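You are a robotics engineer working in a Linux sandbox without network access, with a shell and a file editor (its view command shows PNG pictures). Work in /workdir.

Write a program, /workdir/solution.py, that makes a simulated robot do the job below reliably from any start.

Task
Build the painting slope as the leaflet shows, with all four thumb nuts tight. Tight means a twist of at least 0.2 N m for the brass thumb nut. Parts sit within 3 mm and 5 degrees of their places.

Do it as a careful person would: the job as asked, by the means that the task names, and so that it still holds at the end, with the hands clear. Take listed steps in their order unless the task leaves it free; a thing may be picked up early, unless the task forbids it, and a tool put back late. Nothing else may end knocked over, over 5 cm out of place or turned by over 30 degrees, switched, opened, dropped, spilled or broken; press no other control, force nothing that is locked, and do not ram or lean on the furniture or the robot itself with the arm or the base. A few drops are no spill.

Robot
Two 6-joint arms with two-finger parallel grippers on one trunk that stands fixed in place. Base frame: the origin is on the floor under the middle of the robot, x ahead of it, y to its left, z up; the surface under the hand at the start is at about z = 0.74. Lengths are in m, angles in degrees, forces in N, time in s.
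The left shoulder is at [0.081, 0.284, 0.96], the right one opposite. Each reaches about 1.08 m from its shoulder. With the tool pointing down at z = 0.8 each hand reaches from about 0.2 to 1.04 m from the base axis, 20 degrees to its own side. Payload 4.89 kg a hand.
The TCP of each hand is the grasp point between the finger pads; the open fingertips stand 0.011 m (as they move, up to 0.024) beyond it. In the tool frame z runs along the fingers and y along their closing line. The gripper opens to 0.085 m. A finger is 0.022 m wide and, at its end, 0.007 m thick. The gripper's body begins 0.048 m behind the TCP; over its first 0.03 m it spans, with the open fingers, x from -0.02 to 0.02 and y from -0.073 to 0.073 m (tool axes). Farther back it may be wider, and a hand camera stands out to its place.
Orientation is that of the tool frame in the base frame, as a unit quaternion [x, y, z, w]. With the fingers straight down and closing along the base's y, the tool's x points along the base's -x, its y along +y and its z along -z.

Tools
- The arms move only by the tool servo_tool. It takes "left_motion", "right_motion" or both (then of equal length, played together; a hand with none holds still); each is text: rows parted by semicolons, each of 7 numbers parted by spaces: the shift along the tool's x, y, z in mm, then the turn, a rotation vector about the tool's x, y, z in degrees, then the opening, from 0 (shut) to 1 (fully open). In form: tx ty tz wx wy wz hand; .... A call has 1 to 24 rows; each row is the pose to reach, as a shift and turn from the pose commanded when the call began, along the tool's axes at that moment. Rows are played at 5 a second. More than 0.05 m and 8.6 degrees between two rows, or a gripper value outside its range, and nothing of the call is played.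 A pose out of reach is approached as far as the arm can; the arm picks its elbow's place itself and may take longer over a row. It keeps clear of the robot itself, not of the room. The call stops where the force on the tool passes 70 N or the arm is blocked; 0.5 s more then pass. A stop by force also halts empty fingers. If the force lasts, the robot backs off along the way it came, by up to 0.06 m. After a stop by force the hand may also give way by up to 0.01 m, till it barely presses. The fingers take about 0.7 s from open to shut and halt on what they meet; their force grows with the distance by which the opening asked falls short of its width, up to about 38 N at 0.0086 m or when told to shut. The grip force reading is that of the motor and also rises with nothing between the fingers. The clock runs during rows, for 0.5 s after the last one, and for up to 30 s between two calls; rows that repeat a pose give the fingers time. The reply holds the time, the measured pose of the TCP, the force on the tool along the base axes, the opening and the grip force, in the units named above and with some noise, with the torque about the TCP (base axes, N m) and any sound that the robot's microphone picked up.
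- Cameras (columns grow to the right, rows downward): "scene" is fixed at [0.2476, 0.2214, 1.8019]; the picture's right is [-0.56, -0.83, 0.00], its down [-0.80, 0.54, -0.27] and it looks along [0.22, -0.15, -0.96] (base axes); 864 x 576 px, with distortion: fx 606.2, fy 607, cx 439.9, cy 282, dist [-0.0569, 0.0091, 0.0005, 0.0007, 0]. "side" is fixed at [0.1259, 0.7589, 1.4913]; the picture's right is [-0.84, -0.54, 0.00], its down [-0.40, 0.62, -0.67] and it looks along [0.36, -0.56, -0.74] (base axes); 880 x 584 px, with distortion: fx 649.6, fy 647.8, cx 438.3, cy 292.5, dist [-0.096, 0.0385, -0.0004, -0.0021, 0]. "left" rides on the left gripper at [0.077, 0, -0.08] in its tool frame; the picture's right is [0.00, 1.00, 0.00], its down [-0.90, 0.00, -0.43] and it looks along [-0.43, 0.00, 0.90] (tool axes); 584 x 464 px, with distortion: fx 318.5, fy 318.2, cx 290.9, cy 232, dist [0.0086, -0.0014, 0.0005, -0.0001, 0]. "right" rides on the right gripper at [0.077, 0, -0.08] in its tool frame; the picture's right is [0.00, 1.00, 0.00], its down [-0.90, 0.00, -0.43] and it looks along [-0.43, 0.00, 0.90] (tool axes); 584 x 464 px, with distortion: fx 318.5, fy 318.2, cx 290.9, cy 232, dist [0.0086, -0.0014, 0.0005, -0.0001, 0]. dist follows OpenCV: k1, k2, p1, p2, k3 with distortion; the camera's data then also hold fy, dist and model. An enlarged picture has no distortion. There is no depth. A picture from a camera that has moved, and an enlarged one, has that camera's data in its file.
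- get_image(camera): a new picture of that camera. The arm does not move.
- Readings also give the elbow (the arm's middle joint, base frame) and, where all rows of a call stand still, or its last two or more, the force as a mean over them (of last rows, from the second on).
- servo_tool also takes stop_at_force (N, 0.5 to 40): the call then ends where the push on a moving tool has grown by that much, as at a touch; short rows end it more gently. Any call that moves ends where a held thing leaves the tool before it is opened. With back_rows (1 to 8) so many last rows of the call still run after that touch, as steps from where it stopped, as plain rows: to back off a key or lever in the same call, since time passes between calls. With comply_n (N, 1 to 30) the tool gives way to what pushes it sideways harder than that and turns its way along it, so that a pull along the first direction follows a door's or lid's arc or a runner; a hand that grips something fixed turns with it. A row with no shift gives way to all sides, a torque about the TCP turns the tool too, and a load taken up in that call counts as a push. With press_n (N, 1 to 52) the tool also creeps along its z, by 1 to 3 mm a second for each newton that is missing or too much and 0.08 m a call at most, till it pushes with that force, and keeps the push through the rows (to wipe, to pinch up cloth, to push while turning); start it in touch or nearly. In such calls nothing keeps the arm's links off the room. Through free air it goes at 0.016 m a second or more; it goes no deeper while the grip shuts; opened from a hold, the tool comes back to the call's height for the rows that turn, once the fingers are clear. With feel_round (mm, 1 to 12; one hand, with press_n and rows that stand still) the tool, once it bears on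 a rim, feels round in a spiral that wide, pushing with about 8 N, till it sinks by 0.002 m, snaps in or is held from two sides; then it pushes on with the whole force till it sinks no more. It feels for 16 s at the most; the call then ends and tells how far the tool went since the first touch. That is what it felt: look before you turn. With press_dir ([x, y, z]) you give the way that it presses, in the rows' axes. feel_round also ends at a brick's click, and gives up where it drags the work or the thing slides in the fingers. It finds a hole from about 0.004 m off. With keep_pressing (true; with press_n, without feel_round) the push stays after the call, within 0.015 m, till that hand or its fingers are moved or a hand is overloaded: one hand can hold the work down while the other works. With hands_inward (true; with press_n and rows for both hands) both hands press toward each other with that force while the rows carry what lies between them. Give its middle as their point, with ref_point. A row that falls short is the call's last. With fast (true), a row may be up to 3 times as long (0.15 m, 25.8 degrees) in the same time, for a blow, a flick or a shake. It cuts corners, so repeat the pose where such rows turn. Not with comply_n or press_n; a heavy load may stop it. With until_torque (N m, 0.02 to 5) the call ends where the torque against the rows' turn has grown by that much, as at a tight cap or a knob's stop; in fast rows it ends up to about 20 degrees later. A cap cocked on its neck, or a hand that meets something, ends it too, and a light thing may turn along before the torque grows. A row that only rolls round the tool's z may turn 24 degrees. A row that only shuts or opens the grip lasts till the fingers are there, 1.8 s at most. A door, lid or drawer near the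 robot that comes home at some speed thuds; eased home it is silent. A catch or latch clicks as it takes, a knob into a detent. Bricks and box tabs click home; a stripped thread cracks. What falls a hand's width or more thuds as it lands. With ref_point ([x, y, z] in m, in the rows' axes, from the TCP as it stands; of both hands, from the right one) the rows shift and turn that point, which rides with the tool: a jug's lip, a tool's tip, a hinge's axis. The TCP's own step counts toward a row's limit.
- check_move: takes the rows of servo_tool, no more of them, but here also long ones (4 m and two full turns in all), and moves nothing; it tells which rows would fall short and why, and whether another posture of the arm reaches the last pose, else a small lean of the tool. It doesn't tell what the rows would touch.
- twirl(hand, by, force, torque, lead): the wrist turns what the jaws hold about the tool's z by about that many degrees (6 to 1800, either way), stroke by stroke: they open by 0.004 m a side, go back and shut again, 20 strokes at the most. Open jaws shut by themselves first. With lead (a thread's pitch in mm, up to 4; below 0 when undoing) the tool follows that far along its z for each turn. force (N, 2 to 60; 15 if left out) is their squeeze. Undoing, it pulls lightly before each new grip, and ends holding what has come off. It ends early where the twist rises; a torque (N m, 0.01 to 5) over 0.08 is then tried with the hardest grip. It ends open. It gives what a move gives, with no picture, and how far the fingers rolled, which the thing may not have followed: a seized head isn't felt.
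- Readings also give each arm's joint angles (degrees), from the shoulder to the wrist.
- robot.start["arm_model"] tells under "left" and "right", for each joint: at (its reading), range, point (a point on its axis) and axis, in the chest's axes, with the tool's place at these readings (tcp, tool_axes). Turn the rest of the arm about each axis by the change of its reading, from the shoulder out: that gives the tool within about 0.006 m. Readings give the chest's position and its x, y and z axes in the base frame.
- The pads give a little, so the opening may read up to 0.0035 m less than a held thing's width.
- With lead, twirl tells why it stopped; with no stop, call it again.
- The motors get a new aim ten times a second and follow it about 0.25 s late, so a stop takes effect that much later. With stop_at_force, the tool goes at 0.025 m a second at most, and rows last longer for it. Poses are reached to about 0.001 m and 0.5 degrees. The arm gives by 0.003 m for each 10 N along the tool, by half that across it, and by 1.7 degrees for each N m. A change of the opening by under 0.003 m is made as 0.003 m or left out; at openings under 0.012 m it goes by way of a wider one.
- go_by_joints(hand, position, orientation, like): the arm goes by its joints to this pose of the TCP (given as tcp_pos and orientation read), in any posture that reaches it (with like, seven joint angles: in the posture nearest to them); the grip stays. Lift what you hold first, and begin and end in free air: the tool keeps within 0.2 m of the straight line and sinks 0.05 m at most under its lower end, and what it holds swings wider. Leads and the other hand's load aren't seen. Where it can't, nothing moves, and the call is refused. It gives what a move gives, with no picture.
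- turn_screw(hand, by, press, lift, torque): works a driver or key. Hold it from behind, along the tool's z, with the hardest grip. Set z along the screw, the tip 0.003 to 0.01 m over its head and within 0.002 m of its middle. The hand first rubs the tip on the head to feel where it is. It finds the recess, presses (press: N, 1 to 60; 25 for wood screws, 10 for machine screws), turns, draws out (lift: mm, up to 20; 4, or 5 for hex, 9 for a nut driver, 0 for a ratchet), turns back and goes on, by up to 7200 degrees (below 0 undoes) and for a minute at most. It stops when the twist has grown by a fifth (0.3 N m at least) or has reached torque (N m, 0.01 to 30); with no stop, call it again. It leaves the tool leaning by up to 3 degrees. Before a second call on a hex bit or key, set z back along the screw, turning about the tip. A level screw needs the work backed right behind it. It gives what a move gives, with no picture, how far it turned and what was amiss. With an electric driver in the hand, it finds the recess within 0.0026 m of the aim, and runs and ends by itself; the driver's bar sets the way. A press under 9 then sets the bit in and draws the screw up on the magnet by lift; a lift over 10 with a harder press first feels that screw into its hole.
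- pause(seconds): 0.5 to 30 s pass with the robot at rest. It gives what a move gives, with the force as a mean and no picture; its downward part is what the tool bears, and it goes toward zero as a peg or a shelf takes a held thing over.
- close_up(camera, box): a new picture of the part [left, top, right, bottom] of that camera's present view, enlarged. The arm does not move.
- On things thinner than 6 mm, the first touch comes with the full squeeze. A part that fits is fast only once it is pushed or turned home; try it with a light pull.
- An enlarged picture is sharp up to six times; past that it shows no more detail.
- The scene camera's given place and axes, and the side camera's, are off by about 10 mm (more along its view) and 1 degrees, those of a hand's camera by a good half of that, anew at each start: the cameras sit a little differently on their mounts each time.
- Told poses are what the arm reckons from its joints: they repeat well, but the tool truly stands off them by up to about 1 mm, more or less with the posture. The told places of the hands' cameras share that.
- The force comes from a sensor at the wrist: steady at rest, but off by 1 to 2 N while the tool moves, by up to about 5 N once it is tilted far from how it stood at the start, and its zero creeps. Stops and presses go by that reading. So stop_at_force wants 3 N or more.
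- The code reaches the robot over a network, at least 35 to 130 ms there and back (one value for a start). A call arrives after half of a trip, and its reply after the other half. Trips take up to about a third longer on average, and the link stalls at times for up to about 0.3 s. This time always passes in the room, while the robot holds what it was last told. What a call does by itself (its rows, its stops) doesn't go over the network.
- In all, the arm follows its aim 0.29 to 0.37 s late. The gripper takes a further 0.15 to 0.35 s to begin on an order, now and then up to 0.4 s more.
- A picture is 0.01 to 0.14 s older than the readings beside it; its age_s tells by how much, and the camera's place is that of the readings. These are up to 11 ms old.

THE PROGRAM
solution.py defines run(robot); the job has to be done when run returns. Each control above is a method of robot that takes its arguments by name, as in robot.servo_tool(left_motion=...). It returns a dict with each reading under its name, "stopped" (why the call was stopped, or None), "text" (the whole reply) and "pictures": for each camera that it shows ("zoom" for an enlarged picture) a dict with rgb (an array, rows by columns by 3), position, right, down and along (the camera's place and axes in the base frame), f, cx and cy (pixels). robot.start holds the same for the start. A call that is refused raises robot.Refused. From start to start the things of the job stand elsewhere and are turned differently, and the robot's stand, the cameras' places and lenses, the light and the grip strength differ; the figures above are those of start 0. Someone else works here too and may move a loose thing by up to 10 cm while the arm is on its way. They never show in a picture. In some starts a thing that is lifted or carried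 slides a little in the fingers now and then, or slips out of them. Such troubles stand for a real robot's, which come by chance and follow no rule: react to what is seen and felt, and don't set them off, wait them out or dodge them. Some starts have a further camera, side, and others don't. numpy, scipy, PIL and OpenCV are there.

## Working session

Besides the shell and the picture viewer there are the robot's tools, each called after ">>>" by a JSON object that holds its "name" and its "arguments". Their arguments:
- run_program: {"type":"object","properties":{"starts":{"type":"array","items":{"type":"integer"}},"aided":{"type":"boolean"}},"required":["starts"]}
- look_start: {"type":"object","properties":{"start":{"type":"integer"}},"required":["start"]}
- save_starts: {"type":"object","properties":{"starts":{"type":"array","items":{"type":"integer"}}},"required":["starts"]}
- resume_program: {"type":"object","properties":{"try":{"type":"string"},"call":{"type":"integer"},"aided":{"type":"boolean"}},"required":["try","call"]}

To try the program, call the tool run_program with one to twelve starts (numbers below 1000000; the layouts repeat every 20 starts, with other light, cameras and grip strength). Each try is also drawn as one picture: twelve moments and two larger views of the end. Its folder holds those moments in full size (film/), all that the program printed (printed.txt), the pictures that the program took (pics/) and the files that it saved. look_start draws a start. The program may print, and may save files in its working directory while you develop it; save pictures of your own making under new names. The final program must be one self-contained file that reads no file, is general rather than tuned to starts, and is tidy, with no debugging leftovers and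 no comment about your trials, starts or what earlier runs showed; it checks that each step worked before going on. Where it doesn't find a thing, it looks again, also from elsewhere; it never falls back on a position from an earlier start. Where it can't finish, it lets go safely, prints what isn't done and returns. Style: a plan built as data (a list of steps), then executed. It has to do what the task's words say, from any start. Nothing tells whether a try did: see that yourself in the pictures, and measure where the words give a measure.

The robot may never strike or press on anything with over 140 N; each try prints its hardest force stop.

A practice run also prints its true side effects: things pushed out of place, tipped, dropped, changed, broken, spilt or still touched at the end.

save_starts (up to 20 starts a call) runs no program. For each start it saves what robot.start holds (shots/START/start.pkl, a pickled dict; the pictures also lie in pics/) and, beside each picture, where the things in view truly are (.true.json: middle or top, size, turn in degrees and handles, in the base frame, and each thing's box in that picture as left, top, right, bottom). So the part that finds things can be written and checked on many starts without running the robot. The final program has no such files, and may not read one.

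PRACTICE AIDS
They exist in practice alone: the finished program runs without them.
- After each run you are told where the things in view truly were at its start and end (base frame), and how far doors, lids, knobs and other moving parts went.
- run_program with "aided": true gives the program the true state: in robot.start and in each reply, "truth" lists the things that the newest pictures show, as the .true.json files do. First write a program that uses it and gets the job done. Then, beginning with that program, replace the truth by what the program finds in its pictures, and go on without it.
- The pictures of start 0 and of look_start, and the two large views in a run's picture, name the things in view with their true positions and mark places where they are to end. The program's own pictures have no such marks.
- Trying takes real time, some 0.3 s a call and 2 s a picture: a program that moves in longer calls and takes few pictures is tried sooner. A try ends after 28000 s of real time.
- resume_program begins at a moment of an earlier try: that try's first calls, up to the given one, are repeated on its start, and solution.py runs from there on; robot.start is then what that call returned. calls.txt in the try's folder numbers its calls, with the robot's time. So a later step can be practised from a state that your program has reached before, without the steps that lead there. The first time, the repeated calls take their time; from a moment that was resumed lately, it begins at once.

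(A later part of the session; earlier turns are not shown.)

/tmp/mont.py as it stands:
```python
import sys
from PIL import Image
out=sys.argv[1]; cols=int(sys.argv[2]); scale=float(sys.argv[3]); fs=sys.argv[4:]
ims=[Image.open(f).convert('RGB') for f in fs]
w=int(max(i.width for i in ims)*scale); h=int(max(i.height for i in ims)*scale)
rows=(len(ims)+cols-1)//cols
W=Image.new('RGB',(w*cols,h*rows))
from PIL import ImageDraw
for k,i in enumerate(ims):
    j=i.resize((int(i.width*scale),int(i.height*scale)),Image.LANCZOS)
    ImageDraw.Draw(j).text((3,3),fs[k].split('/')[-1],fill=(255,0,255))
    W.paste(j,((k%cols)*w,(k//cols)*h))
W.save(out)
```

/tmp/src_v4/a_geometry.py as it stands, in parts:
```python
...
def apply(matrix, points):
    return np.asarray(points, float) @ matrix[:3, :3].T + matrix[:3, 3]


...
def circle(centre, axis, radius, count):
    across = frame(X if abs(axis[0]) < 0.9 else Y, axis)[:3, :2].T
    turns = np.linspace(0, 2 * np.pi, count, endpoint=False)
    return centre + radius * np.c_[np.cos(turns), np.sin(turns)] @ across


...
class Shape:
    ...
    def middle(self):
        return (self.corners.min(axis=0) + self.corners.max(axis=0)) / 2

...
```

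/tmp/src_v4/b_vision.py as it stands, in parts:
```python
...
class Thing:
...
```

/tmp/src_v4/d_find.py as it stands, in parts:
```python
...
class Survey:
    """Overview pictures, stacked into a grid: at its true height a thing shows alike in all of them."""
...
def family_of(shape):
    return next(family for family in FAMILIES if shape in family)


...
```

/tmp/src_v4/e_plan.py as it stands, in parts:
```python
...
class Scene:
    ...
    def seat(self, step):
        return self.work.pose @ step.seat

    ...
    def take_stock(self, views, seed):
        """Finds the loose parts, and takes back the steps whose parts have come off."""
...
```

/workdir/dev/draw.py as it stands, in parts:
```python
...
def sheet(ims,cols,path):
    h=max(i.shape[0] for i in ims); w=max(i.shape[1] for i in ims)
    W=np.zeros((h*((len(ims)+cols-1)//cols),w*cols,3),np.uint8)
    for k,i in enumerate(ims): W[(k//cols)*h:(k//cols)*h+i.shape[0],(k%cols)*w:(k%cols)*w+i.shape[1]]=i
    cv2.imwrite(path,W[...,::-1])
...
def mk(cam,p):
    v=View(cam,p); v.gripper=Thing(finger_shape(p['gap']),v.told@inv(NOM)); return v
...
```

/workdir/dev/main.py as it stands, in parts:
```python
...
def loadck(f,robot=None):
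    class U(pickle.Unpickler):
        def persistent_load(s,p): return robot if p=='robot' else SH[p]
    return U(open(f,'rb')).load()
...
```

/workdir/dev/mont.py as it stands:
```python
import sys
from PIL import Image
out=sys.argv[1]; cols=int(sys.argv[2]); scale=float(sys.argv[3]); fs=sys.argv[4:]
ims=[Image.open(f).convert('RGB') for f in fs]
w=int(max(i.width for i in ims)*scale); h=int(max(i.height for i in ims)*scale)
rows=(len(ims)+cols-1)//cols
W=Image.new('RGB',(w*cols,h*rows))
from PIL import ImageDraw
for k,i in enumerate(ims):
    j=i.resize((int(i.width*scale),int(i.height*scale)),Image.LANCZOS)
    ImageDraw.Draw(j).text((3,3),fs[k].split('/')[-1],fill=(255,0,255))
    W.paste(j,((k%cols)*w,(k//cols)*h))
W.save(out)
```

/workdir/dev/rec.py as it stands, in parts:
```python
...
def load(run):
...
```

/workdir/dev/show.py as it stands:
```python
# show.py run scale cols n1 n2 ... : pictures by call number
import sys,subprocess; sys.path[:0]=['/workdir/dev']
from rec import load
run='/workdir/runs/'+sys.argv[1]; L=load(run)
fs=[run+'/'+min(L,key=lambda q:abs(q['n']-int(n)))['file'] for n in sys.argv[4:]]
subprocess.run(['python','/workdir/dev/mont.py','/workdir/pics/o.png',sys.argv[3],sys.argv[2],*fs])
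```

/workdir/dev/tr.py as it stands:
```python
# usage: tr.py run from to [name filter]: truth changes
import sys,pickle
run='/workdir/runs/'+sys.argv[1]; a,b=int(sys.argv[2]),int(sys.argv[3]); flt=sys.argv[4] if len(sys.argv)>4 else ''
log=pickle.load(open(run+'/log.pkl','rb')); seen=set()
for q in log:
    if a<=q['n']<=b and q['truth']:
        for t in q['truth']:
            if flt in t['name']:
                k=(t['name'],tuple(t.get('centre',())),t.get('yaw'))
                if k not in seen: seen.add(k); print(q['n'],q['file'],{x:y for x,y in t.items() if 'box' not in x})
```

```bash
cd /workdir; awk '/^== 7 slat 5/{p=1} p' runs/022_start114/out.txt | grep -v "stays" | cut -c1-170 | head -80; echo; awk '/^== 8 thin/{p=1} p' runs/022_start117/out.txt | grep -v "stays" | cut -c1-170 | head -30; python dev/tr.py 022_start117 440 520 rail
```

```text
== 7 slat 5 call 683  real 1562 cpu 192
inspected left slat 0.57 [395.75 529.83 750.4 ] [-0.16  0.74  1.35] 93.08
grasp left 1201.8 False 21.0 [  0.    20.89  -0.   -90.    -0.    -0.  ] -89.85 3.14
again 0.49 0.62 [-0.   -0.07  0.03 -0.06  0.01  0.01]
gap 0.0 9.0 [-0.34  0.82  1.02]
slat 5: the fingers missed the slat
== 7 slat 5 call 693 lost real 1586 cpu 193
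work found 0.83 [-0.18 -0.14 -0.03  0.1   0.15 -0.08]
  loose thick ledge [509.92  99.31 761.56] 0.36 90.4
  loose thin rail [456.99  98.79 755.77] 0.24 90.41
  loose nut [ 498.   -235.87  756.37] 1.18 -54.14
  loose nut [ 693.07 -252.86  755.96] 3.93 -140.31
  loose nut [ 615.96 -230.06  756.24] 1.9 0.01
  loose nut [ 485.02 -106.33  757.16] 3.44 -136.73
  loose slat [396.37 395.21 753.12] 88.08 -89.78
== 7 slat 5 call 730  real 1692 cpu 214
inspected left slat 0.53 [395.98 395.34 751.53] [-0.39  0.12 -1.59] 93.99
slat 5: the slat is not where it was seen
== 7 slat 5 call 735 lost real 1714 cpu 215
work found 0.83 [ 0.68  0.   -0.73 -0.09 -0.08 -0.08]
  loose thick ledge [510.56  99.32 761.1 ] 0.5 90.49
  loose thin rail [457.51  99.06 754.9 ] 0.3 90.52
  loose nut [ 498.46 -236.02  756.  ] 2.19 -54.16
  loose nut [ 693.38 -252.64  755.77] 1.17 -140.25
  loose nut [ 615.97 -230.09  755.88] 1.43 -0.01
  loose nut [ 484.35 -106.8   755.86] 6.57 -136.41
  loose slat [396.17 551.36 751.02] 87.67 -90.17
== 7 slat 5 call 773  real 1801 cpu 234
inspected left slat 0.48 [394.49 550.96 749.4 ] [-1.68 -0.4  -1.62] 97.97
slat 5: the slat is not where it was seen
== 7 slat 5 call 777 lost real 1812 cpu 235
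work found 0.82 [-0.08 -0.22  0.25 -0.   -0.04 -0.1 ]
  loose thick ledge [510.06  99.37 761.79] 0.47 90.4
  loose thin rail [456.99  98.9  755.51] 0.29 90.42
  loose nut [ 498.11 -236.09  756.07] 0.98 -54.18
  loose nut [ 693.26 -252.81  755.91] 2.95 -140.27
  loose nut [ 616.05 -230.4   755.96] 2.28 0.02
  loose nut [ 485.18 -106.22  757.31] 3.66 -136.74
  loose slat [398.9  151.5  832.78] 92.09 90.16
== 7 slat 5 call 814  real 1899 cpu 255
inspected right slat 0.2 [400.76 152.54 831.39] [ 1.86  1.04 -1.39] 76.01
slat 5: the slat is not where it was seen
== 7 slat 5 call 818 lost real 1912 cpu 256
work found 0.81 [ 0.56 -0.14 -0.82 -0.19 -0.   -0.08]
  loose thick ledge [510.65  99.13 761.51] 0.38 90.5
  loose thin rail [457.47  98.93 754.91] 0.24 90.53
  loose nut [ 498.35 -235.88  756.05] 2.49 -54.13
  loose nut [ 693.15 -252.46  756.15] 1.3 -140.25
  loose nut [ 616.15 -229.73  756.36] 2.2 0.03
  loose nut [ 484.99 -106.82  756.08] 0.93 -136.71
  loose slat [396.89 399.78 761.04] 87.08 -90.04
== 7 slat 5 call 853  real 1984 cpu 276
inspected right slat 0.26 [400.37 399.01 757.34] [ 3.48 -0.77 -3.7 ] 58.39
slat 5: the slat is not where it was seen
== 7 slat 5 call 859 lost real 2009 cpu 278
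work found 0.8 [-0.29 -0.23  0.42 -0.04 -0.04 -0.14]
  loose thick ledge [509.84  99.31 761.75] 0.67 90.43
  loose thin rail [456.75  98.92 755.47] 0.18 90.4
  loose nut [ 497.65 -236.32  755.96] 2.8 -54.14
  loose nut [ 693.06 -252.85  756.1 ] 2.7 -140.25
  loose nut [ 615.76 -230.43  756.2 ] 2.46 0.01
  loose nut [ 484.93 -106.51  757.02] 3.72 -136.76
  loose slat [396.13 548.33 752.93] 88.29 -89.9
== 7 slat 5 call 898  real 2102 cpu 296
inspected left slat 0.52 [396.28 548.27 750.88] [ 0.15 -0.06 -2.05] 90.81
slat 5: the slat is not where it was seen
== 7 slat 5 call 903 lost real 2120 cpu 297
work found 0.83 [ 0.67 -0.27 -0.71 -0.27 -0.03 -0.1 ]
  loose thick ledge [510.52  99.37 761.18] 0.57 90.51
  loose thin rail [457.6   98.86 755.08] 0.31 90.51
  loose nut [ 498.42 -235.86  756.05] 2.5 -54.14
  loose nut [ 693.27 -252.57  755.9 ] 1.22 -140.26
  loose nut [ 616.13 -230.06  755.85] 0.79 0.01
  loose nut [ 485.19 -106.93  755.52] 2.96 -136.74
  loose slat [396.49 498.61 760.19] 85.94 -90.16
== 7 slat 5 call 941  real 2214 cpu 317
inspected left slat 0.35 [402.27 498.37 763.95] [ 5.77 -0.25  3.76] 91.38
slat 5: the slat is not where it was seen
UNDONE ['slat 5']

== 8 thin rail call 445  real 985 cpu 92
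inspected left thin rail 0.94 [452.42  54.49 755.6 ] [ 0.28 -0.01 -0.31] 0.78
grasp left 494.01 True 36 [ 10.    -0.    24.65   0.     0.   180.  ] -88.37 0.78
again 0.9 0.8 [ 0.01 -0.02 -0.03 -0.12  0.02 -0.03]
gap 23.9 24 [-0.45  0.23 -0.02]
held 0.89 0.8 [-0.33  0.35 -1.32  0.1   0.64 -0.16] 23.9 100
DROP thin rail 36/62 [506.88  45.44 844.43] call 459
thin rail: dropped
== 8 thin rail call 462 lost real 1028 cpu 94
work found 0.85 [-0.3   0.11  0.8   0.14  0.04  0.04]
  loose thick ledge [504.49  55.76 761.09] 1.65 -88.42
  loose nut [ 630.28 -275.75  756.64] 3.65 -56.74
  loose nut [ 501.02 -278.97  757.68] 3.44 -85.68
  loose nut [ 478.87 -159.59  755.59] 1.92 0.01
  loose nut [ 437.22 -185.94  755.42] 6.51 179.74
  loose thin rail [398.04 168.38 837.24] 86.9 -89.99
== 8 thin rail call 500  real 1139 cpu 117
inspected left thin rail 0.21 [396.41 169.92 837.57] [-1.63  1.54  0.33] 76.21
thin rail: the thin rail is not where it was seen
== 8 thin rail call 504 lost real 1163 cpu 119
work found 0.84 [-0.32 -0.15  0.98  0.12 -0.03  0.01]
  loose thick ledge [505.17  56.43 761.1 ] 1.08 -88.39
  loose nut [ 630.17 -275.56  756.04] 3.69 -56.74
  loose nut [ 500.86 -278.72  756.66] 3.85 -85.65
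  loose nut [ 478.44 -159.22  755.61] 3.09 0.02
  loose nut [ 437.11 -185.49  755.66] 5.74 179.75
  loose thin rail [396.95 431.37 821.48] 93.23 89.95
== 8 thin rail call 539  real 1260 cpu 141
inspected left thin rail 0.2 [401.06 431.21 822.23] [ 4.11 -0.16  0.75] 89.06
thin rail: the thin rail is not where it was seen
443 pics/443_left.png {'name': 'thin rail', 'centre': [0.453, 0.054, 0.755], 'size': [0.23, 0.024, 0.012], 'yaw': -88.0, 'tilt': 0, 'foot_top_z': [0.749, 0.761]}
457 pics/457_left.png {'name': 'thin rail', 'centre': [0.453, 0.054, 0.78], 'size': [0.23, 0.024, 0.012], 'yaw': -88.0, 'tilt': 0, 'foot_top_z': [0.774, 0.786]}
469 pics/469_right.png {'name': 'thin rail', 'centre': [0.156, 0.052, 0.137], 'size': [0.23, 0.024, 0.012], 'yaw': -176.0, 'tilt': 49, 'foot_top_z': [0.046, 0.229]}
```

```bash
cd /workdir; python dev/tr.py 022_start114 560 730 slat | tail -12; python - <<'E'
import pickle
L=pickle.load(open('/workdir/runs/022_start114/log.pkl','rb'))
print([(q['n'],q['cam']) for q in L if 693<=q['n']<=735])
E
grep -n DROP runs/022_start114/out.txt; awk '/^== 6 slat 4/{p=1} /^== 7 slat 5/{p=0} p' runs/022_start114/out.txt | cut -c1-150
```

```text
593 pics/593_left.png {'name': 'beech slat', 'centre': [0.657, 0.1, 0.81], 'size': [0.23, 0.02, 0.009], 'yaw': -89.0, 'tilt': 15, 'foot_top_z': [0.802, 0.819]}
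597 pics/597_left.png {'name': 'beech slat', 'centre': [0.658, 0.1, 0.805], 'size': [0.23, 0.02, 0.009], 'yaw': -90.0, 'tilt': 15, 'foot_top_z': [0.798, 0.812]}
611 pics/611_left.png {'name': 'beech slat', 'centre': [0.633, 0.311, 0.779], 'size': [0.23, 0.02, 0.009], 'yaw': 1.0, 'tilt': 0, 'foot_top_z': [0.774, 0.783]}
623 pics/623_right.png {'name': 'beech slat', 'centre': [0.61, 0.279, 0.778], 'size': [0.23, 0.02, 0.009], 'yaw': -85.0, 'tilt': 18, 'foot_top_z': [0.749, 0.807]}
667 pics/667_left.png {'name': 'beech slat', 'centre': [0.604, 0.283, 0.803], 'size': [0.23, 0.02, 0.009], 'yaw': -85.0, 'tilt': 17, 'foot_top_z': [0.774, 0.832]}
669 pics/669_left.png {'name': 'beech slat', 'centre': [0.624, 0.1, 0.831], 'size': [0.23, 0.02, 0.009], 'yaw': -90.0, 'tilt': 16, 'foot_top_z': [0.823, 0.838]}
671 pics/671_left.png {'name': 'beech slat', 'centre': [0.628, 0.1, 0.812], 'size': [0.23, 0.02, 0.009], 'yaw': -89.0, 'tilt': 16, 'foot_top_z': [0.803, 0.82]}
673 pics/673_left.png {'name': 'beech slat', 'centre': [0.629, 0.099, 0.811], 'size': [0.23, 0.02, 0.009], 'yaw': -90.0, 'tilt': 16, 'foot_top_z': [0.803, 0.819]}
675 pics/675_left.png {'name': 'beech slat', 'centre': [0.629, 0.1, 0.812], 'size': [0.23, 0.02, 0.009], 'yaw': -90.0, 'tilt': 15, 'foot_top_z': [0.803, 0.82]}
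677 pics/677_left.png {'name': 'beech slat', 'centre': [0.631, 0.1, 0.803], 'size': [0.23, 0.02, 0.009], 'yaw': -90.0, 'tilt': 15, 'foot_top_z': [0.796, 0.811]}
681 pics/681_left.png {'name': 'beech slat', 'centre': [0.632, 0.1, 0.798], 'size': [0.23, 0.02, 0.009], 'yaw': -90.0, 'tilt': 15, 'foot_top_z': [0.791, 0.805]}
681 pics/681_left.png {'name': 'beech slat', 'centre': [0.659, 0.1, 0.805], 'size': [0.23, 0.02, 0.009], 'yaw': -90.0, 'tilt': 15, 'foot_top_z': [0.799, 0.812]}
[(699, 'left'), (701, 'left'), (703, 'left'), (705, 'left'), (708, 'right'), (710, 'right'), (712, 'right'), (714, 'right'), (716, 'right'), (718, 'right'), (720, 'right'), (722, 'right'), (724, 'right'), (726, 'right'), (728, 'right'), (730, 'right'), (733, 'left'), (735, 'left')]
24:DROP cheek 26/33 [657.49 141.46 814.88] call 69
103:DROP tie bar 53/58 [664.45  61.65 845.26] call 228
147:DROP slat 50/58 [683.81 165.49 845.27] call 327
209:DROP slat 9/67 [632.96 457.79 822.42] call 454
249:DROP slat 33/56 [636.59 314.94 825.11] call 534
288:DROP slat 31/54 [609.76 277.94 853.6 ] call 613
== 6 slat 4 call 599  real 1352 cpu 167
inspected left slat 0.98 [634.14 312.15 753.26] [ 0.56 -0.62 -0.41] 0.27
grasp left 576.0 True 32 [-35.     0.    24.84   0.     0.     0.  ] 0.47 0.27
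again 0.97 0.97 [-0.01 -0.   -0.05 -0.02  0.03  0.01]
gap 20.1 20 [-0.23  1.31  1.11]
held 0.9 0.57 [-0.02 -0.3  -0.18  0.01 -0.02  0.13] 20.1 81
DROP slat 31/54 [609.76 277.94 853.6 ] call 613
slat 4: dropped
== 6 slat 4 call 616 lost real 1390 cpu 169
work found 0.81 [-0.23 -0.26  0.25  0.15  0.07 -0.14]
  loose thick ledge [510.7   99.37 761.26] 0.4 90.5
  loose thin rail [457.46  98.85 754.91] 0.15 90.45
  loose nut [ 498.27 -235.87  755.87] 2.2 -54.14
  loose nut [ 693.25 -252.66  755.58] 1.34 -140.27
  loose nut [ 615.94 -230.01  755.73] 1.02 0.0
  loose nut [ 485.2  -107.27  754.75] 1.81 -136.74
  loose slat [610.52 279.31 777.56] 15.88 -84.62
  loose slat [395.9  529.09 749.04] 86.46 -89.95
  stays cheek 1 0.68 809
  stays cheek 2 0.87 875
  stays tie bar 0.9 102
  stays slat 1 0.88 568
  stays slat 2 0.91 573
  stays slat 3 0.91 562
== 6 slat 4 call 654  real 1482 cpu 188
inspected left slat 0.97 [610.81 279.41 777.57] [0.29 0.11 0.01] 16.66
grasp left 597.67 True 32 [-10.     0.    24.84   0.     0.     0.  ] -83.4 16.66
again 0.91 0.93 [-0.02 -0.15 -0.04 -0.02 -0.06  0.05]
gap 20.1 20 [0.2  1.19 1.56]
held 0.93 0.87 [ 0.29 -0.33  0.34  0.12 -0.29  0.27] 20.1 97
held 0.95 0.91 [-0.02  0.06 -0.33  0.15 -0.2  -0.11] 20.1 96
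work 0.8 0.71 [-0.36  0.34 -0.25 -0.03 -0.07 -0.02]
off [ 0.53  0.3  -0.18 -0.1  -0.43 -0.15]
held 0.92 0.81 [-0.81 -0.03  0.41  0.14 -0.03 -0.01] 20.1 96
work 0.84 0.69 [0.13 0.09 0.44 0.01 0.01 0.04]
off [-0.83 -0.43  0.56  0.3   0.06  0.17]
held 0.91 0.79 [ 0.63 -0.01 -0.16  0.17  0.12 -0.01] 20.1 97
work 0.83 0.71 [-0.01  0.1  -0.27  0.01 -0.01 -0.02]
off [ 1.01 -0.09 -0.1   0.25  0.   -0.1 ]
held 0.92 0.81 [-0.04  0.02 -0.04  0.08 -0.04 -0.02] 20.1 97
work 0.83 0.73 [-0.12 -0.03 -0.05  0.01  0.01  0.02]
off [-0.18  0.    0.31 -0.06  0.29 -0.18]
held 0.92 0.81 [-0.03 -0.01  0.12  0.07  0.06 -0.01] 20.1 97
down [ 0.22 -0.02  4.81 -0.05  0.14 -0.07] [-0.28  1.15  1.46]
seated 0.9 0.95 [ 0.36  0.01  0.21  0.1  -0.13  0.02]
slat 4: in place
```

```bash
cd /workdir; python dev/tr.py 022_start114 320 420 slat | grep -v "0.753" | head; python dev/show.py 022_start114 0.75 3 703 712 718 722 726 730
```

```text
324 pics/324_left.png {'name': 'beech slat', 'centre': [0.633, 0.361, 0.778], 'size': [0.23, 0.02, 0.009], 'yaw': 0.0, 'tilt': 0, 'foot_top_z': [0.774, 0.783]}
337 pics/337_right.png {'name': 'beech slat', 'centre': [0.687, 0.161, 0.811], 'size': [0.23, 0.02, 0.009], 'yaw': -87.0, 'tilt': 20, 'foot_top_z': [0.767, 0.855]}
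```

View /workdir/pics/o.png

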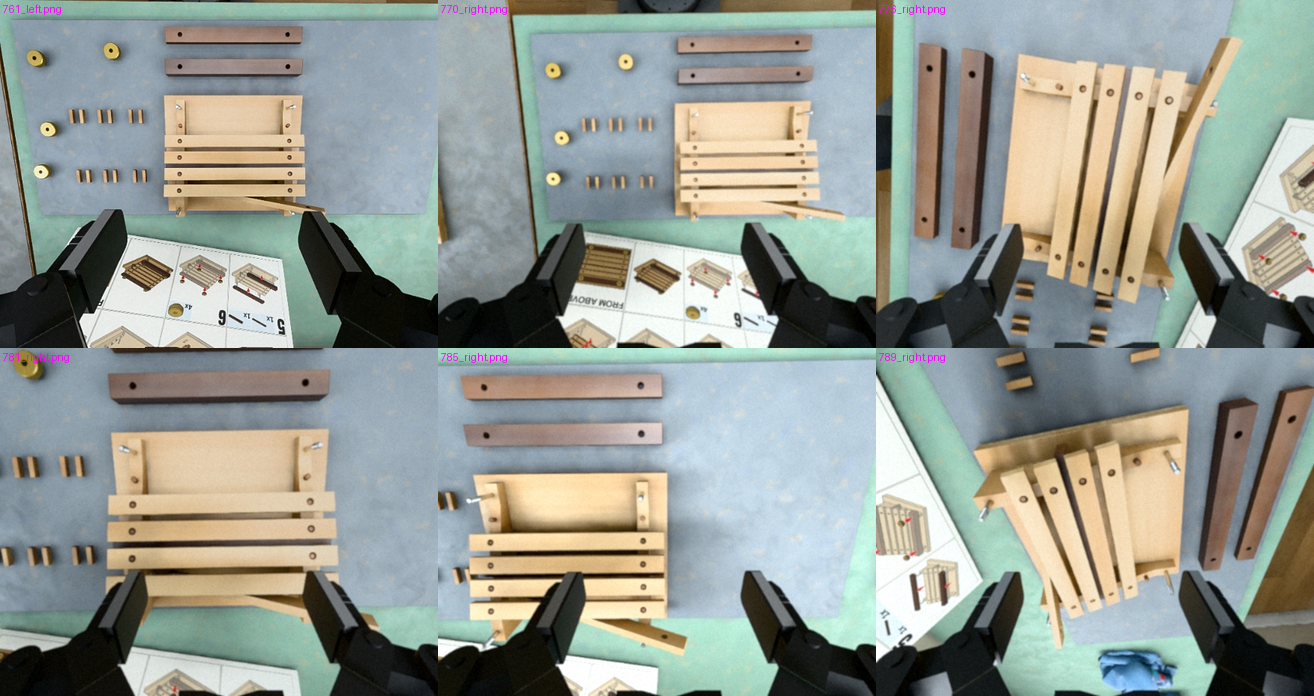

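```bash
cd /workdir; awk '/^== 3 slat 1/{p=1} /^== 4 slat 2 call 4[5-9]/{p=0} p' runs/022_start114/out.txt | grep -v "stays\|loose nut\|loose thi" | cut -c1-150;  python dev/tr.py 022_start114 330 460 slat | grep -v "0.753"; python dev/show.py 022_start114 0.75 3 343 355 359 363 371 373
```

```text
== 3 slat 1 call 310  real 718 cpu 86
inspected left slat 0.96 [633.67 361.08 753.58] [-0.23 -0.36  0.42] 0.18
grasp left 505.26 True 32 [-10.     0.    24.84   0.     0.     0.  ] 0.48 0.18
again 0.96 0.96 [ 0.01 -0.06 -0.05 -0.   -0.   -0.01]
gap 20.1 20 [-0.42  0.9   0.82]
held 0.95 0.88 [ 0.51 -0.39 -0.87  0.04 -0.32 -0.09] 20.1 95
DROP slat 50/58 [683.81 165.49 845.27] call 327
slat 1: dropped
== 3 slat 1 call 330 lost real 755 cpu 88
work found 0.75 [ 0.49 -0.04 -0.79 -0.21  0.08 -0.06]
  loose slat [634.62 263.29 753.47] 0.36 0.48
  loose slat [634.1  312.54 753.33] 0.16 0.51
  loose slat [633.53 410.4  753.14] 0.3 0.49
  loose slat [633.08 459.52 753.41] 0.55 0.53
  loose slat [395.76 551.77 748.53] 86.1 -90.18
== 3 slat 1 call 368  real 812 cpu 100
inspected left slat 0.96 [633.21 410.32 753.33] [-0.32 -0.08  0.19] 0.1
grasp left 504.02 True 32 [-10.     0.    24.84   0.     0.     0.  ] 0.48 0.1
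again 0.97 0.97 [ 0.03 -0.04 -0.03 -0.01 -0.01  0.  ]
gap 0.0 20 [-0.01  0.91  1.12]
slat 1: the fingers missed the slat
== 3 slat 1 call 378 lost real 829 cpu 102
work found 0.76 [-0.13 -0.19  0.29  0.02  0.01 -0.05]
  loose slat [633.74 263.09 754.34] 0.46 0.43
  loose slat [633.46 312.31 754.32] 1.41 0.46
  loose slat [632.74 459.14 754.36] 1.45 0.52
  loose slat [638.01 353.67 753.49] 0.45 -179.7
  loose slat [396.6  520.48 759.94] 85.39 -89.93
== 3 slat 1 call 415  real 889 cpu 115
inspected right slat 0.96 [633.82 263.29 754.11] [ 0.07  0.19 -0.22] 1.19
grasp right 635.84 True 32 [-10.     0.    24.84   0.     0.     0.  ] 0.44 1.19
again 0.97 0.98 [ 0.09 -0.08  0.09 -0.04  0.01 -0.01]
gap 20.1 20 [-0.73  0.8   0.4 ]
held 0.95 0.86 [ 0.4   0.3  -0.11 -0.18 -0.05  0.08] 20.1 109
held 0.83 0.85 [-0.18 -0.1  -0.24 -0.11 -0.27 -0.  ] 20.1 108
work 0.82 0.93 [ 0.01 -0.22 -0.06 -0.06  0.03 -0.07]
off [ 0.12  0.11 -0.28 -0.13 -0.41 -0.18]
held 0.88 0.94 [-0.03 -0.01 -0.05 -0.17 -0.04 -0.02] 20.1 108
work 0.82 0.93 [ 0.05 -0.    0.08  0.02  0.01 -0.  ]
off [-0.12 -0.06 -0.24 -0.32  0.09 -0.05]
held 0.93 0.97 [ 0.03 -0.04  0.26 -0.15 -0.21 -0.  ] 20.1 108
down [ 0.55  0.42  4.01  0.03 -0.59  0.21] [-0.4 -0.1 -0.4]
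seated 0.92 0.98 [ 0.05  0.58 -0.04  1.13  0.03  0.02]
slat 1: in place
== 4 slat 2 call 439  real 942 cpu 117
inspected left slat 0.96 [633.06 459.17 753.31] [ 0.32  0.03 -1.05] 0.35
grasp left 497.68 True 32 [-10.     0.    24.84   0.     0.     0.  ] 0.49 0.35
again 0.96 0.99 [-0.04 -0.11 -0.04 -0.11  0.01 -0.03]
gap 20.1 20 [-0.43  0.66  1.14]
held 0.95 0.89 [-0.06 -0.38 -0.3   0.01 -0.26  0.03] 20.1 99
DROP slat 9/67 [632.96 457.79 822.42] call 454
slat 2: dropped
337 pics/337_right.png {'name': 'beech slat', 'centre': [0.687, 0.161, 0.811], 'size': [0.23, 0.02, 0.009], 'yaw': -87.0, 'tilt': 20, 'foot_top_z': [0.767, 0.855]}
427 pics/427_right.png {'name': 'beech slat', 'centre': [0.634, 0.262, 0.778], 'size': [0.23, 0.02, 0.009], 'yaw': 0.0, 'tilt': 0, 'foot_top_z': [0.774, 0.783]}
429 pics/429_right.png {'name': 'beech slat', 'centre': [0.703, 0.1, 0.851], 'size': [0.23, 0.02, 0.009], 'yaw': 90.0, 'tilt': 16, 'foot_top_z': [0.844, 0.859]}
429 pics/429_right.png {'name': 'beech slat', 'centre': [0.719, 0.128, 0.812], 'size': [0.23, 0.02, 0.009], 'yaw': -102.0, 'tilt': 81, 'foot_top_z': [0.767, 0.858]}
431 pics/431_right.png {'name': 'beech slat', 'centre': [0.708, 0.1, 0.832], 'size': [0.23, 0.02, 0.009], 'yaw': 90.0, 'tilt': 16, 'foot_top_z': [0.824, 0.84]}
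433 pics/433_right.png {'name': 'beech slat', 'centre': [0.71, 0.101, 0.824], 'size': [0.23, 0.02, 0.009], 'yaw': 91.0, 'tilt': 15, 'foot_top_z': [0.816, 0.832]}
433 pics/433_right.png {'name': 'beech slat', 'centre': [0.727, 0.129, 0.812], 'size': [0.23, 0.02, 0.009], 'yaw': -96.0, 'tilt': 92, 'foot_top_z': [0.767, 0.857]}
437 pics/437_right.png {'name': 'beech slat', 'centre': [0.711, 0.1, 0.819], 'size': [0.23, 0.02, 0.009], 'yaw': 90.0, 'tilt': 15, 'foot_top_z': [0.813, 0.826]}
453 pics/453_left.png {'name': 'beech slat', 'centre': [0.633, 0.458, 0.778], 'size': [0.23, 0.02, 0.009], 'yaw': 0.0, 'tilt': 0, 'foot_top_z': [0.774, 0.783]}
```

View /workdir/pics/o.png

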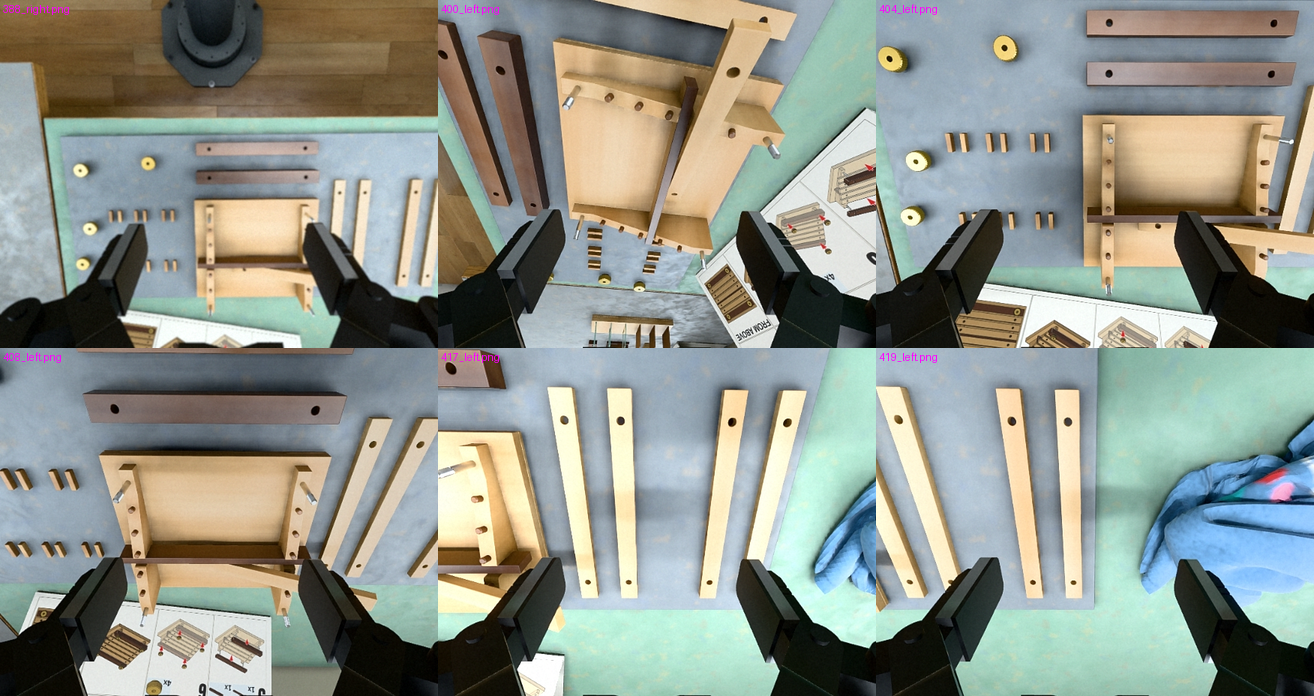

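```bash
cd /workdir; cat dev/t_find.py; cat dev/t_insp.py; cat dev/draw.py; cat dev/ed.py
```

```text
from data import *
from d_find import *
import time,d_find,os
d_find.DEBUG=len(sys.argv)==2
for s in map(int,sys.argv[1:]):
    L,cams,th,T=get(s,False); V=[mk(cams[q['cam']],q) for q in L if q['name']=='survey']; tb=[t for t in th if t.shape is BASE][0]
    print('start',s,[(t['centre'],t['yaw']) for t in T if t['name']=='leaflet'][:1])
    base,sc=find_fixture(Survey(V),BASE_PATTERN,(3,3,5,1,1,1))
    for side in cams:
        f=fit_mount(base,[mk(cams[side],q) for q in L if q['name'] in('cal','survey') and q['cam']==side]); note(' cal',f.score,apply(f.pose,BASE.middle)-tb.middle)
    base.pose=f.pose
    t0=time.time(); S=Survey(V,(),int(os.environ.get("SEED",0)))
    leaf,sl=find_fixture(S,LEAFLET_PATTERN,(10,15,1,0.1,0.1,2),[base])
    mat,sm=find_fixture(S,MAT_PATTERN,(2,2,2,0.1,0.1,0.3),[base])
    note(' base',sc,'leaflet',sl,leaf.middle,heading(leaf.pose[:3,0]),'mat',sm,mat.pose[:3,3],heading(mat.pose[:3,0]),time.time()-t0)
    S=Survey(V,[mat,base,leaf],int(os.environ.get("SEED",0))); S.favour(mat); S.carve(base); S.carve(leaf)
    P=find_parts(S,[CHEEK]*2+[SLAT]*5+[TIE,RAIL,LEDGE]+[NUT]*4,[base,leaf],mat); line=''
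    for t in P:
        o=min(th,key=lambda o:norm(o.middle-t.middle)); d=norm((o.middle-t.middle)); tl=angle(t.pose[:3,2],Z)
        if t.shape in(SLAT,RAIL,LEDGE): tl=min(tl,180-tl)
        bad=o.shape is not t.shape or d>3 or abs(tl-o.tilt)>6 or (t.shape is CHEEK and t.pose[:3,0]@o.pose[:3,0]<0)
        if bad or o.tilt>4: line+=' %s%s/%s(%.0f,%.0f/%.0f)'%('!'*int(bad),t.shape.name[:4],o.shape.name[:4],d,tl,o.tilt)
    print(' ',len(P),'%.1fs'%(time.time()-t0),line)
    pickle.dump(([(t.shape.name,t.pose) for t in [base,leaf,mat]+P],{k:c.mount for k,c in cams.items()}),open('/tmp/inv%d.pkl'%s,'wb'))
from data import *
from d_find import *
import time,d_find
SH={s.name:s for s in(BASE,LEAFLET,MAT,CHEEK,SLAT,TIE,RAIL,LEDGE,NUT)}
only=os.environ.get('ONLY') if (os:=__import__('os')) else None
d_find.DEBUG=bool(only)
for s in map(int,sys.argv[1:]):
    L,cams,th,T=get(s); inv_,M=pickle.load(open('/tmp/inv%d.pkl'%s,'rb'))
    for k in M: cams[k].mount=M[k]
    things=[Thing(SH[n],p) for n,p in inv_]; base,leaf,mat=things[:3]; line='%d'%s; t0=time.time()
    for name in dict.fromkeys(q['name'] for q in L if '|' in q['name']):
        if only and only not in name: continue
        V=[mk(cams[q['cam']],q) for q in L if q['name']==name]; n,x,y=name.split('|'); p=np.array([int(x),int(y)])
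        o=min(th,key=lambda o:norm(o.pose[:2,3]-p)); r=min(things[3:],key=lambda t:norm(t.middle-o.middle))
        if norm(r.middle-o.middle)>20: r=o
        t,m=recognise(r,list(family_of(r.shape)),V,[x for x in things if x is not r and x is not mat],mat,True)
        d=norm(t.middle-o.middle); tl=angle(t.pose[:3,2],Z)
        if t.shape in(SLAT,RAIL,LEDGE): tl=min(tl,180-tl)
        bad=o.shape is not t.shape or d>2.2 or abs(tl-o.tilt)>4
        line+=' %s%s:%.2f'%('!'*int(bad),t.shape.name[:4],m)+('(%s %d,%.1f,%.0f/%.0f)'%(name,len(V),d,tl,o.tilt) if bad or o.tilt>3 else '')
    print(line,'%.0fs'%(time.time()-t0))
import sys; sys.path.insert(0,'/workdir/src')
from c_hand import *
import pickle
np.set_printoptions(precision=2,suppress=True,linewidth=170)
def overlay(view,things,scale=2,blockers=(),hand=True):
    im=cv2.resize(view.rgb,None,fx=scale,fy=scale,interpolation=cv2.INTER_CUBIC)
    eye=view.pose[:3,3]
    for t in things:
        P=apply(t.pose,t.shape.edges_from(apply(inv(t.pose),eye))[0])
        s=view.sees(P,[*things,*blockers])
        for q in view.project(P[s]):
            q=((q+0.5)*scale-0.5)*16
            cv2.circle(im,(int(q[0]),int(q[1])),20,(0,255,255),-1,cv2.LINE_AA,4)
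    if hand and view.gripper:
        g=view.gripper; 
        k=0
        for q in view.project(apply(g.pose,g.shape.corners)):
            q=((q+0.5)*scale-0.5)*16
            cv2.circle(im,(int(q[0]),int(q[1])),40,(255,0,0),-1,cv2.LINE_AA,4)
    return im
def sheet(ims,cols,path):
    h=max(i.shape[0] for i in ims); w=max(i.shape[1] for i in ims)
    W=np.zeros((h*((len(ims)+cols-1)//cols),w*cols,3),np.uint8)
    for k,i in enumerate(ims): W[(k//cols)*h:(k//cols)*h+i.shape[0],(k%cols)*w:(k%cols)*w+i.shape[1]]=i
    cv2.imwrite(path,W[...,::-1])
NOM=pose(np.c_[[0,1,0],[-0.90238,0,-0.43094],[-0.43094,0,0.90238]],(77,0,-80))
def mk(cam,p):
    v=View(cam,p); v.gripper=Thing(finger_shape(p['gap']),v.told@inv(NOM)); return v
def features(thing,views,blockers=()):
    """per-feature residual translation"""
    rows={}
    for v in views:
        e=find_edges(thing,v,blockers,1.5)
        if e is None: continue
        w,m=agreement(e,np.zeros(12),0.6)
        n=len(thing.shape.points)
        for i,ix in enumerate(e.index):
            if w[i]<0.1: continue
            if ix<n: key=('e',thing.shape.tags[ix]); pts=thing.shape.points[np.array(thing.shape.tags)==key[1]]; c=pts.mean(0); ring=norm(pts[0]-pts[-1])<3 and len(pts)>10
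            else:
                k=int(np.argmin([norm(np.cross(e.points[i]-f,a))+abs(norm(np.cross(e.points[i]-f,a))-r)*5 for f,a,l,r in thing.shape.posts])); key=('p',k); f,a,l,r=thing.shape.posts[k]; c=f+a*((e.points[i]-f)@a); ring=True
            rad=unit(e.points[i]-c)@e.slopes[i,:3] if ring else 0
            rows.setdefault(key,[c if key[0]=='e' else thing.shape.posts[key[1]][0],ring,[]])[2].append(np.r_[e.slopes[i,:3],rad,m[i],w[i]/e.noise[i]**2])
    for key,(c,ring,R) in sorted(rows.items()):
        R=np.array(R); A=R[:,:4]; w=R[:,5].copy()
        if len(R)<8: continue
        for it in range(5):
            H=A.T@(w[:,None]*A)+np.eye(4)*0.3; x=np.linalg.solve(H,A.T@(w*R[:,4])); w=R[:,5]/(1+((A@x-R[:,4])/0.5)**2)
        sd=np.sqrt(np.diag(inv(H)))
        print(key,'ring' if ring else 'line',c,len(R),' '.join('%5.2f'%a if s<0.15 else '    .' for a,s in zip(x,sd)))
A,Bv,C,D,E,F=('/workdir/src/%s.py'%n for n in 'a_geometry b_vision c_hand d_find e_plan f_build'.split())
def sub(f,a,b,n=1):
    s=open(f).read(); assert s.count(a)>=1,(f,a); assert n!=1 or s.count(a)==1,(f,a,s.count(a)); open(f,'w').write(s.replace(a,b))
def cut(f,a,b,new):
    """replaces from the start of a up to the start of b"""
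    s=open(f).read(); assert s.count(a)==1,(a,s.count(a)); i=s.index(a); j=s.index(b,i+1); open(f,'w').write(s[:i]+new+s[j:])
```

```bash
cd /workdir; cat > dev/t_surv.py <<'E'
# replays the surveys of runs offline: t_surv.py 022 [start [call]]
import sys,glob,re,os,time,json
sys.path[:0]=['/workdir/dev','/workdir/src']
from main import loadck,B
import d_find,e_plan
from f_build import *
from rec import load
from draw import mk
NAMES={'beech slat':SLAT,'thin rail':RAIL,'thick ledge':LEDGE}
def shape_of(n):
    for k,s in(('slat',SLAT),('rail',RAIL),('ledge',LEDGE),('tie',TIE),('nut',NUT),('cheek',CHEEK)):
        if k in n and 'holder' not in n and 'rack' not in n: return s
def surveys(d):
    H=[(int(re.findall(r'call (\d+)',l)[0]),'lost' in l) for l in open(d+'/out.txt') if l.startswith('==')]
    return [(a,b) for (a,la),(b,lb) in zip(H,H[1:]) if la and not lb and a>0]
def setup(d,a,b,L):
    b0=loadck(d+'/ck%d.pkl'%a)[0]; b1=loadck(d+'/ck%d.pkl'%b)[0]; sc=b0.scene
    sc.work.pose,sc.mat,sc.leaflet=b1.scene.work.pose,b1.scene.mat,b1.scene.leaflet
    cams={h.side:h.camera for h in b1.hands}; Q=[q for q in L if a<q['n']<=b and q['gap']>80]
    T={}
    for q in Q:
        for t in q['truth'] or []:
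            if shape_of(t['name']) and 'centre' in t: T[t['name'],tuple(t['centre'])]=t
    return sc,[mk(cams[q['cam']],q) for q in Q],list(T.values()),b1.surveys
def judge(sc,T):
    seats=[Thing(s.shape,sc.seat(s)) for s in sc.done]; out=''; used=[]
    for t in T:
        c=np.array(t['centre'])*1000; sh=shape_of(t['name'])
        if any(o.shape is sh and norm(o.middle-c)<9 for o in seats) or c[2]<700: continue
        m=[o for o in sc.loose if o.shape in family_of(sh) and norm(o.middle-c)<9]
        used+=m
        if not m: out+=' MISS[%s %s tilt %s]'%(sh.name,c.round().tolist(),t['tilt'])
    for o in sc.loose:
        if o not in used: out+=' false[%s %s]'%(o.shape.name,o.middle.round().tolist())
    return out
if __name__=='__main__':
    one=len(sys.argv)>3
    d_find.DEBUG=one
    if not one: e_plan.note=lambda *a:None
    for d in sorted(glob.glob('/workdir/runs/%s_start%s'%(sys.argv[1],sys.argv[2] if len(sys.argv)>2 else '*'))):
        L=load(d)
        for a,b in surveys(d):
            if one and a!=int(sys.argv[3]): continue
            sc,V,T,seed=setup(d,a,b,L); t0=time.time(); n=len(sc.done); sc.take_stock(V,seed+int(os.environ.get('SEED',0)))
            print(d.split('/')[-1],a,len(V),'%.0fs'%(time.time()-t0),'undone!'*(n!=len(sc.done)),judge(sc,T),flush=True)
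E
python dev/t_surv.py 022 114 330 | grep -v "^    " | tail -50
```

```text
  cand slat [402.49 452.66 845.13] [402.38 452.8  845.21] 86.16 0.38
  cand slat [402.34 500.78 844.05] [402.26 500.89 844.43] 85.84 0.46
  cand slat [397.81 526.83 760.25] [396.6  526.37 760.07] 87.41 0.65
  cand slat [400.73  88.4  821.87] [398.35  88.3  820.86] 86.66 0.4
  cand slat [395.09  72.87 760.38] [396.49  72.88 756.42] 93.11 0.35
  cand slat [402.06 425.41 855.  ] [398.23 424.39 860.84] 1.09 0.39
  cand slat [391.11 418.72 744.76] [389.29 420.21 740.85] 37.44 0.51
  loose slat [634.62 263.29 753.47] 0.36 0.48
  loose slat [634.1  312.54 753.33] 0.16 0.51
  loose slat [633.53 410.4  753.14] 0.3 0.49
  loose slat [633.08 459.52 753.41] 0.55 0.53
  loose thick ledge [510.54  99.43 761.34] 0.42 90.48
  loose thin rail [457.58  99.   755.04] 0.26 90.53
  loose nut [ 498.53 -235.92  756.01] 2.56 -54.12
  loose nut [ 484.45 -106.64  755.72] 6.75 -175.42
  loose nut [ 693.42 -252.62  755.68] 1.28 -140.26
  loose nut [ 616.   -230.06  755.88] 0.85 -0.04
  loose slat [396.6  526.37 760.07] 87.41 -90.13
  stays cheek 1 0.74 1451
  stays cheek 2 0.86 1340
  stays tie bar 0.74 516
022_start114 330 16 12s   MISS[slat [687.0, 161.0, 811.0] tilt 20] false[slat [397.0, 526.0, 760.0]]
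```

```bash
cd /workdir; sed -i "s#^sys.path\[:0\]=\['/workdir/dev','/workdir/src'\]#sys.path[:0]=['/workdir/dev',os.environ.get('SRC','/workdir/src')]#" dev/t_surv.py dev/main.py; sed -i "s#^import sys; sys.path.insert(0,'/workdir/src')#import sys,os; sys.path.insert(0,os.environ.get('SRC','/workdir/src'))#" dev/draw.py; diff -r -x __pycache__ src /tmp/src_v4 && echo same
(SRC=/tmp/src_v4 nohup python dev/t_surv.py '02[12]' > /tmp/surv_v4.txt 2>&1 &) 
cat > /tmp/tb.py <<'E'
import sys; sys.path[:0]=['/workdir/dev']
from t_surv import *
ims=[]
for d,a,b in(('022_start114',330,368),('022_start117',462,500),('022_start101',656,694),('022_start116',None,None),('022_start100',None,None),('022_start112',None,None)):
    d='/workdir/runs/'+d; L=load(d)
    if a is None: a,b=surveys(d)[0]
    sc,V,T,seed=setup(d,a,b,L); S=Survey(V[:8])
    im=np.dstack([S.stuff[:,:,0,0],S.stuff[:,:,0,3],S.stuff[:,:,0,1]]).copy()
    c=(apply(sc.mat.pose,MAT.corners)-GRID_CORNER)/GRID_STEP
    for q in c: cv2.circle(im,(int(q[1]),int(q[0])),3,(255,255,255),-1)
    ims.append(im)
from draw import sheet
sheet(ims,3,'/workdir/pics/o.png')
E
python /tmp/tb.py
```

```text
same
```

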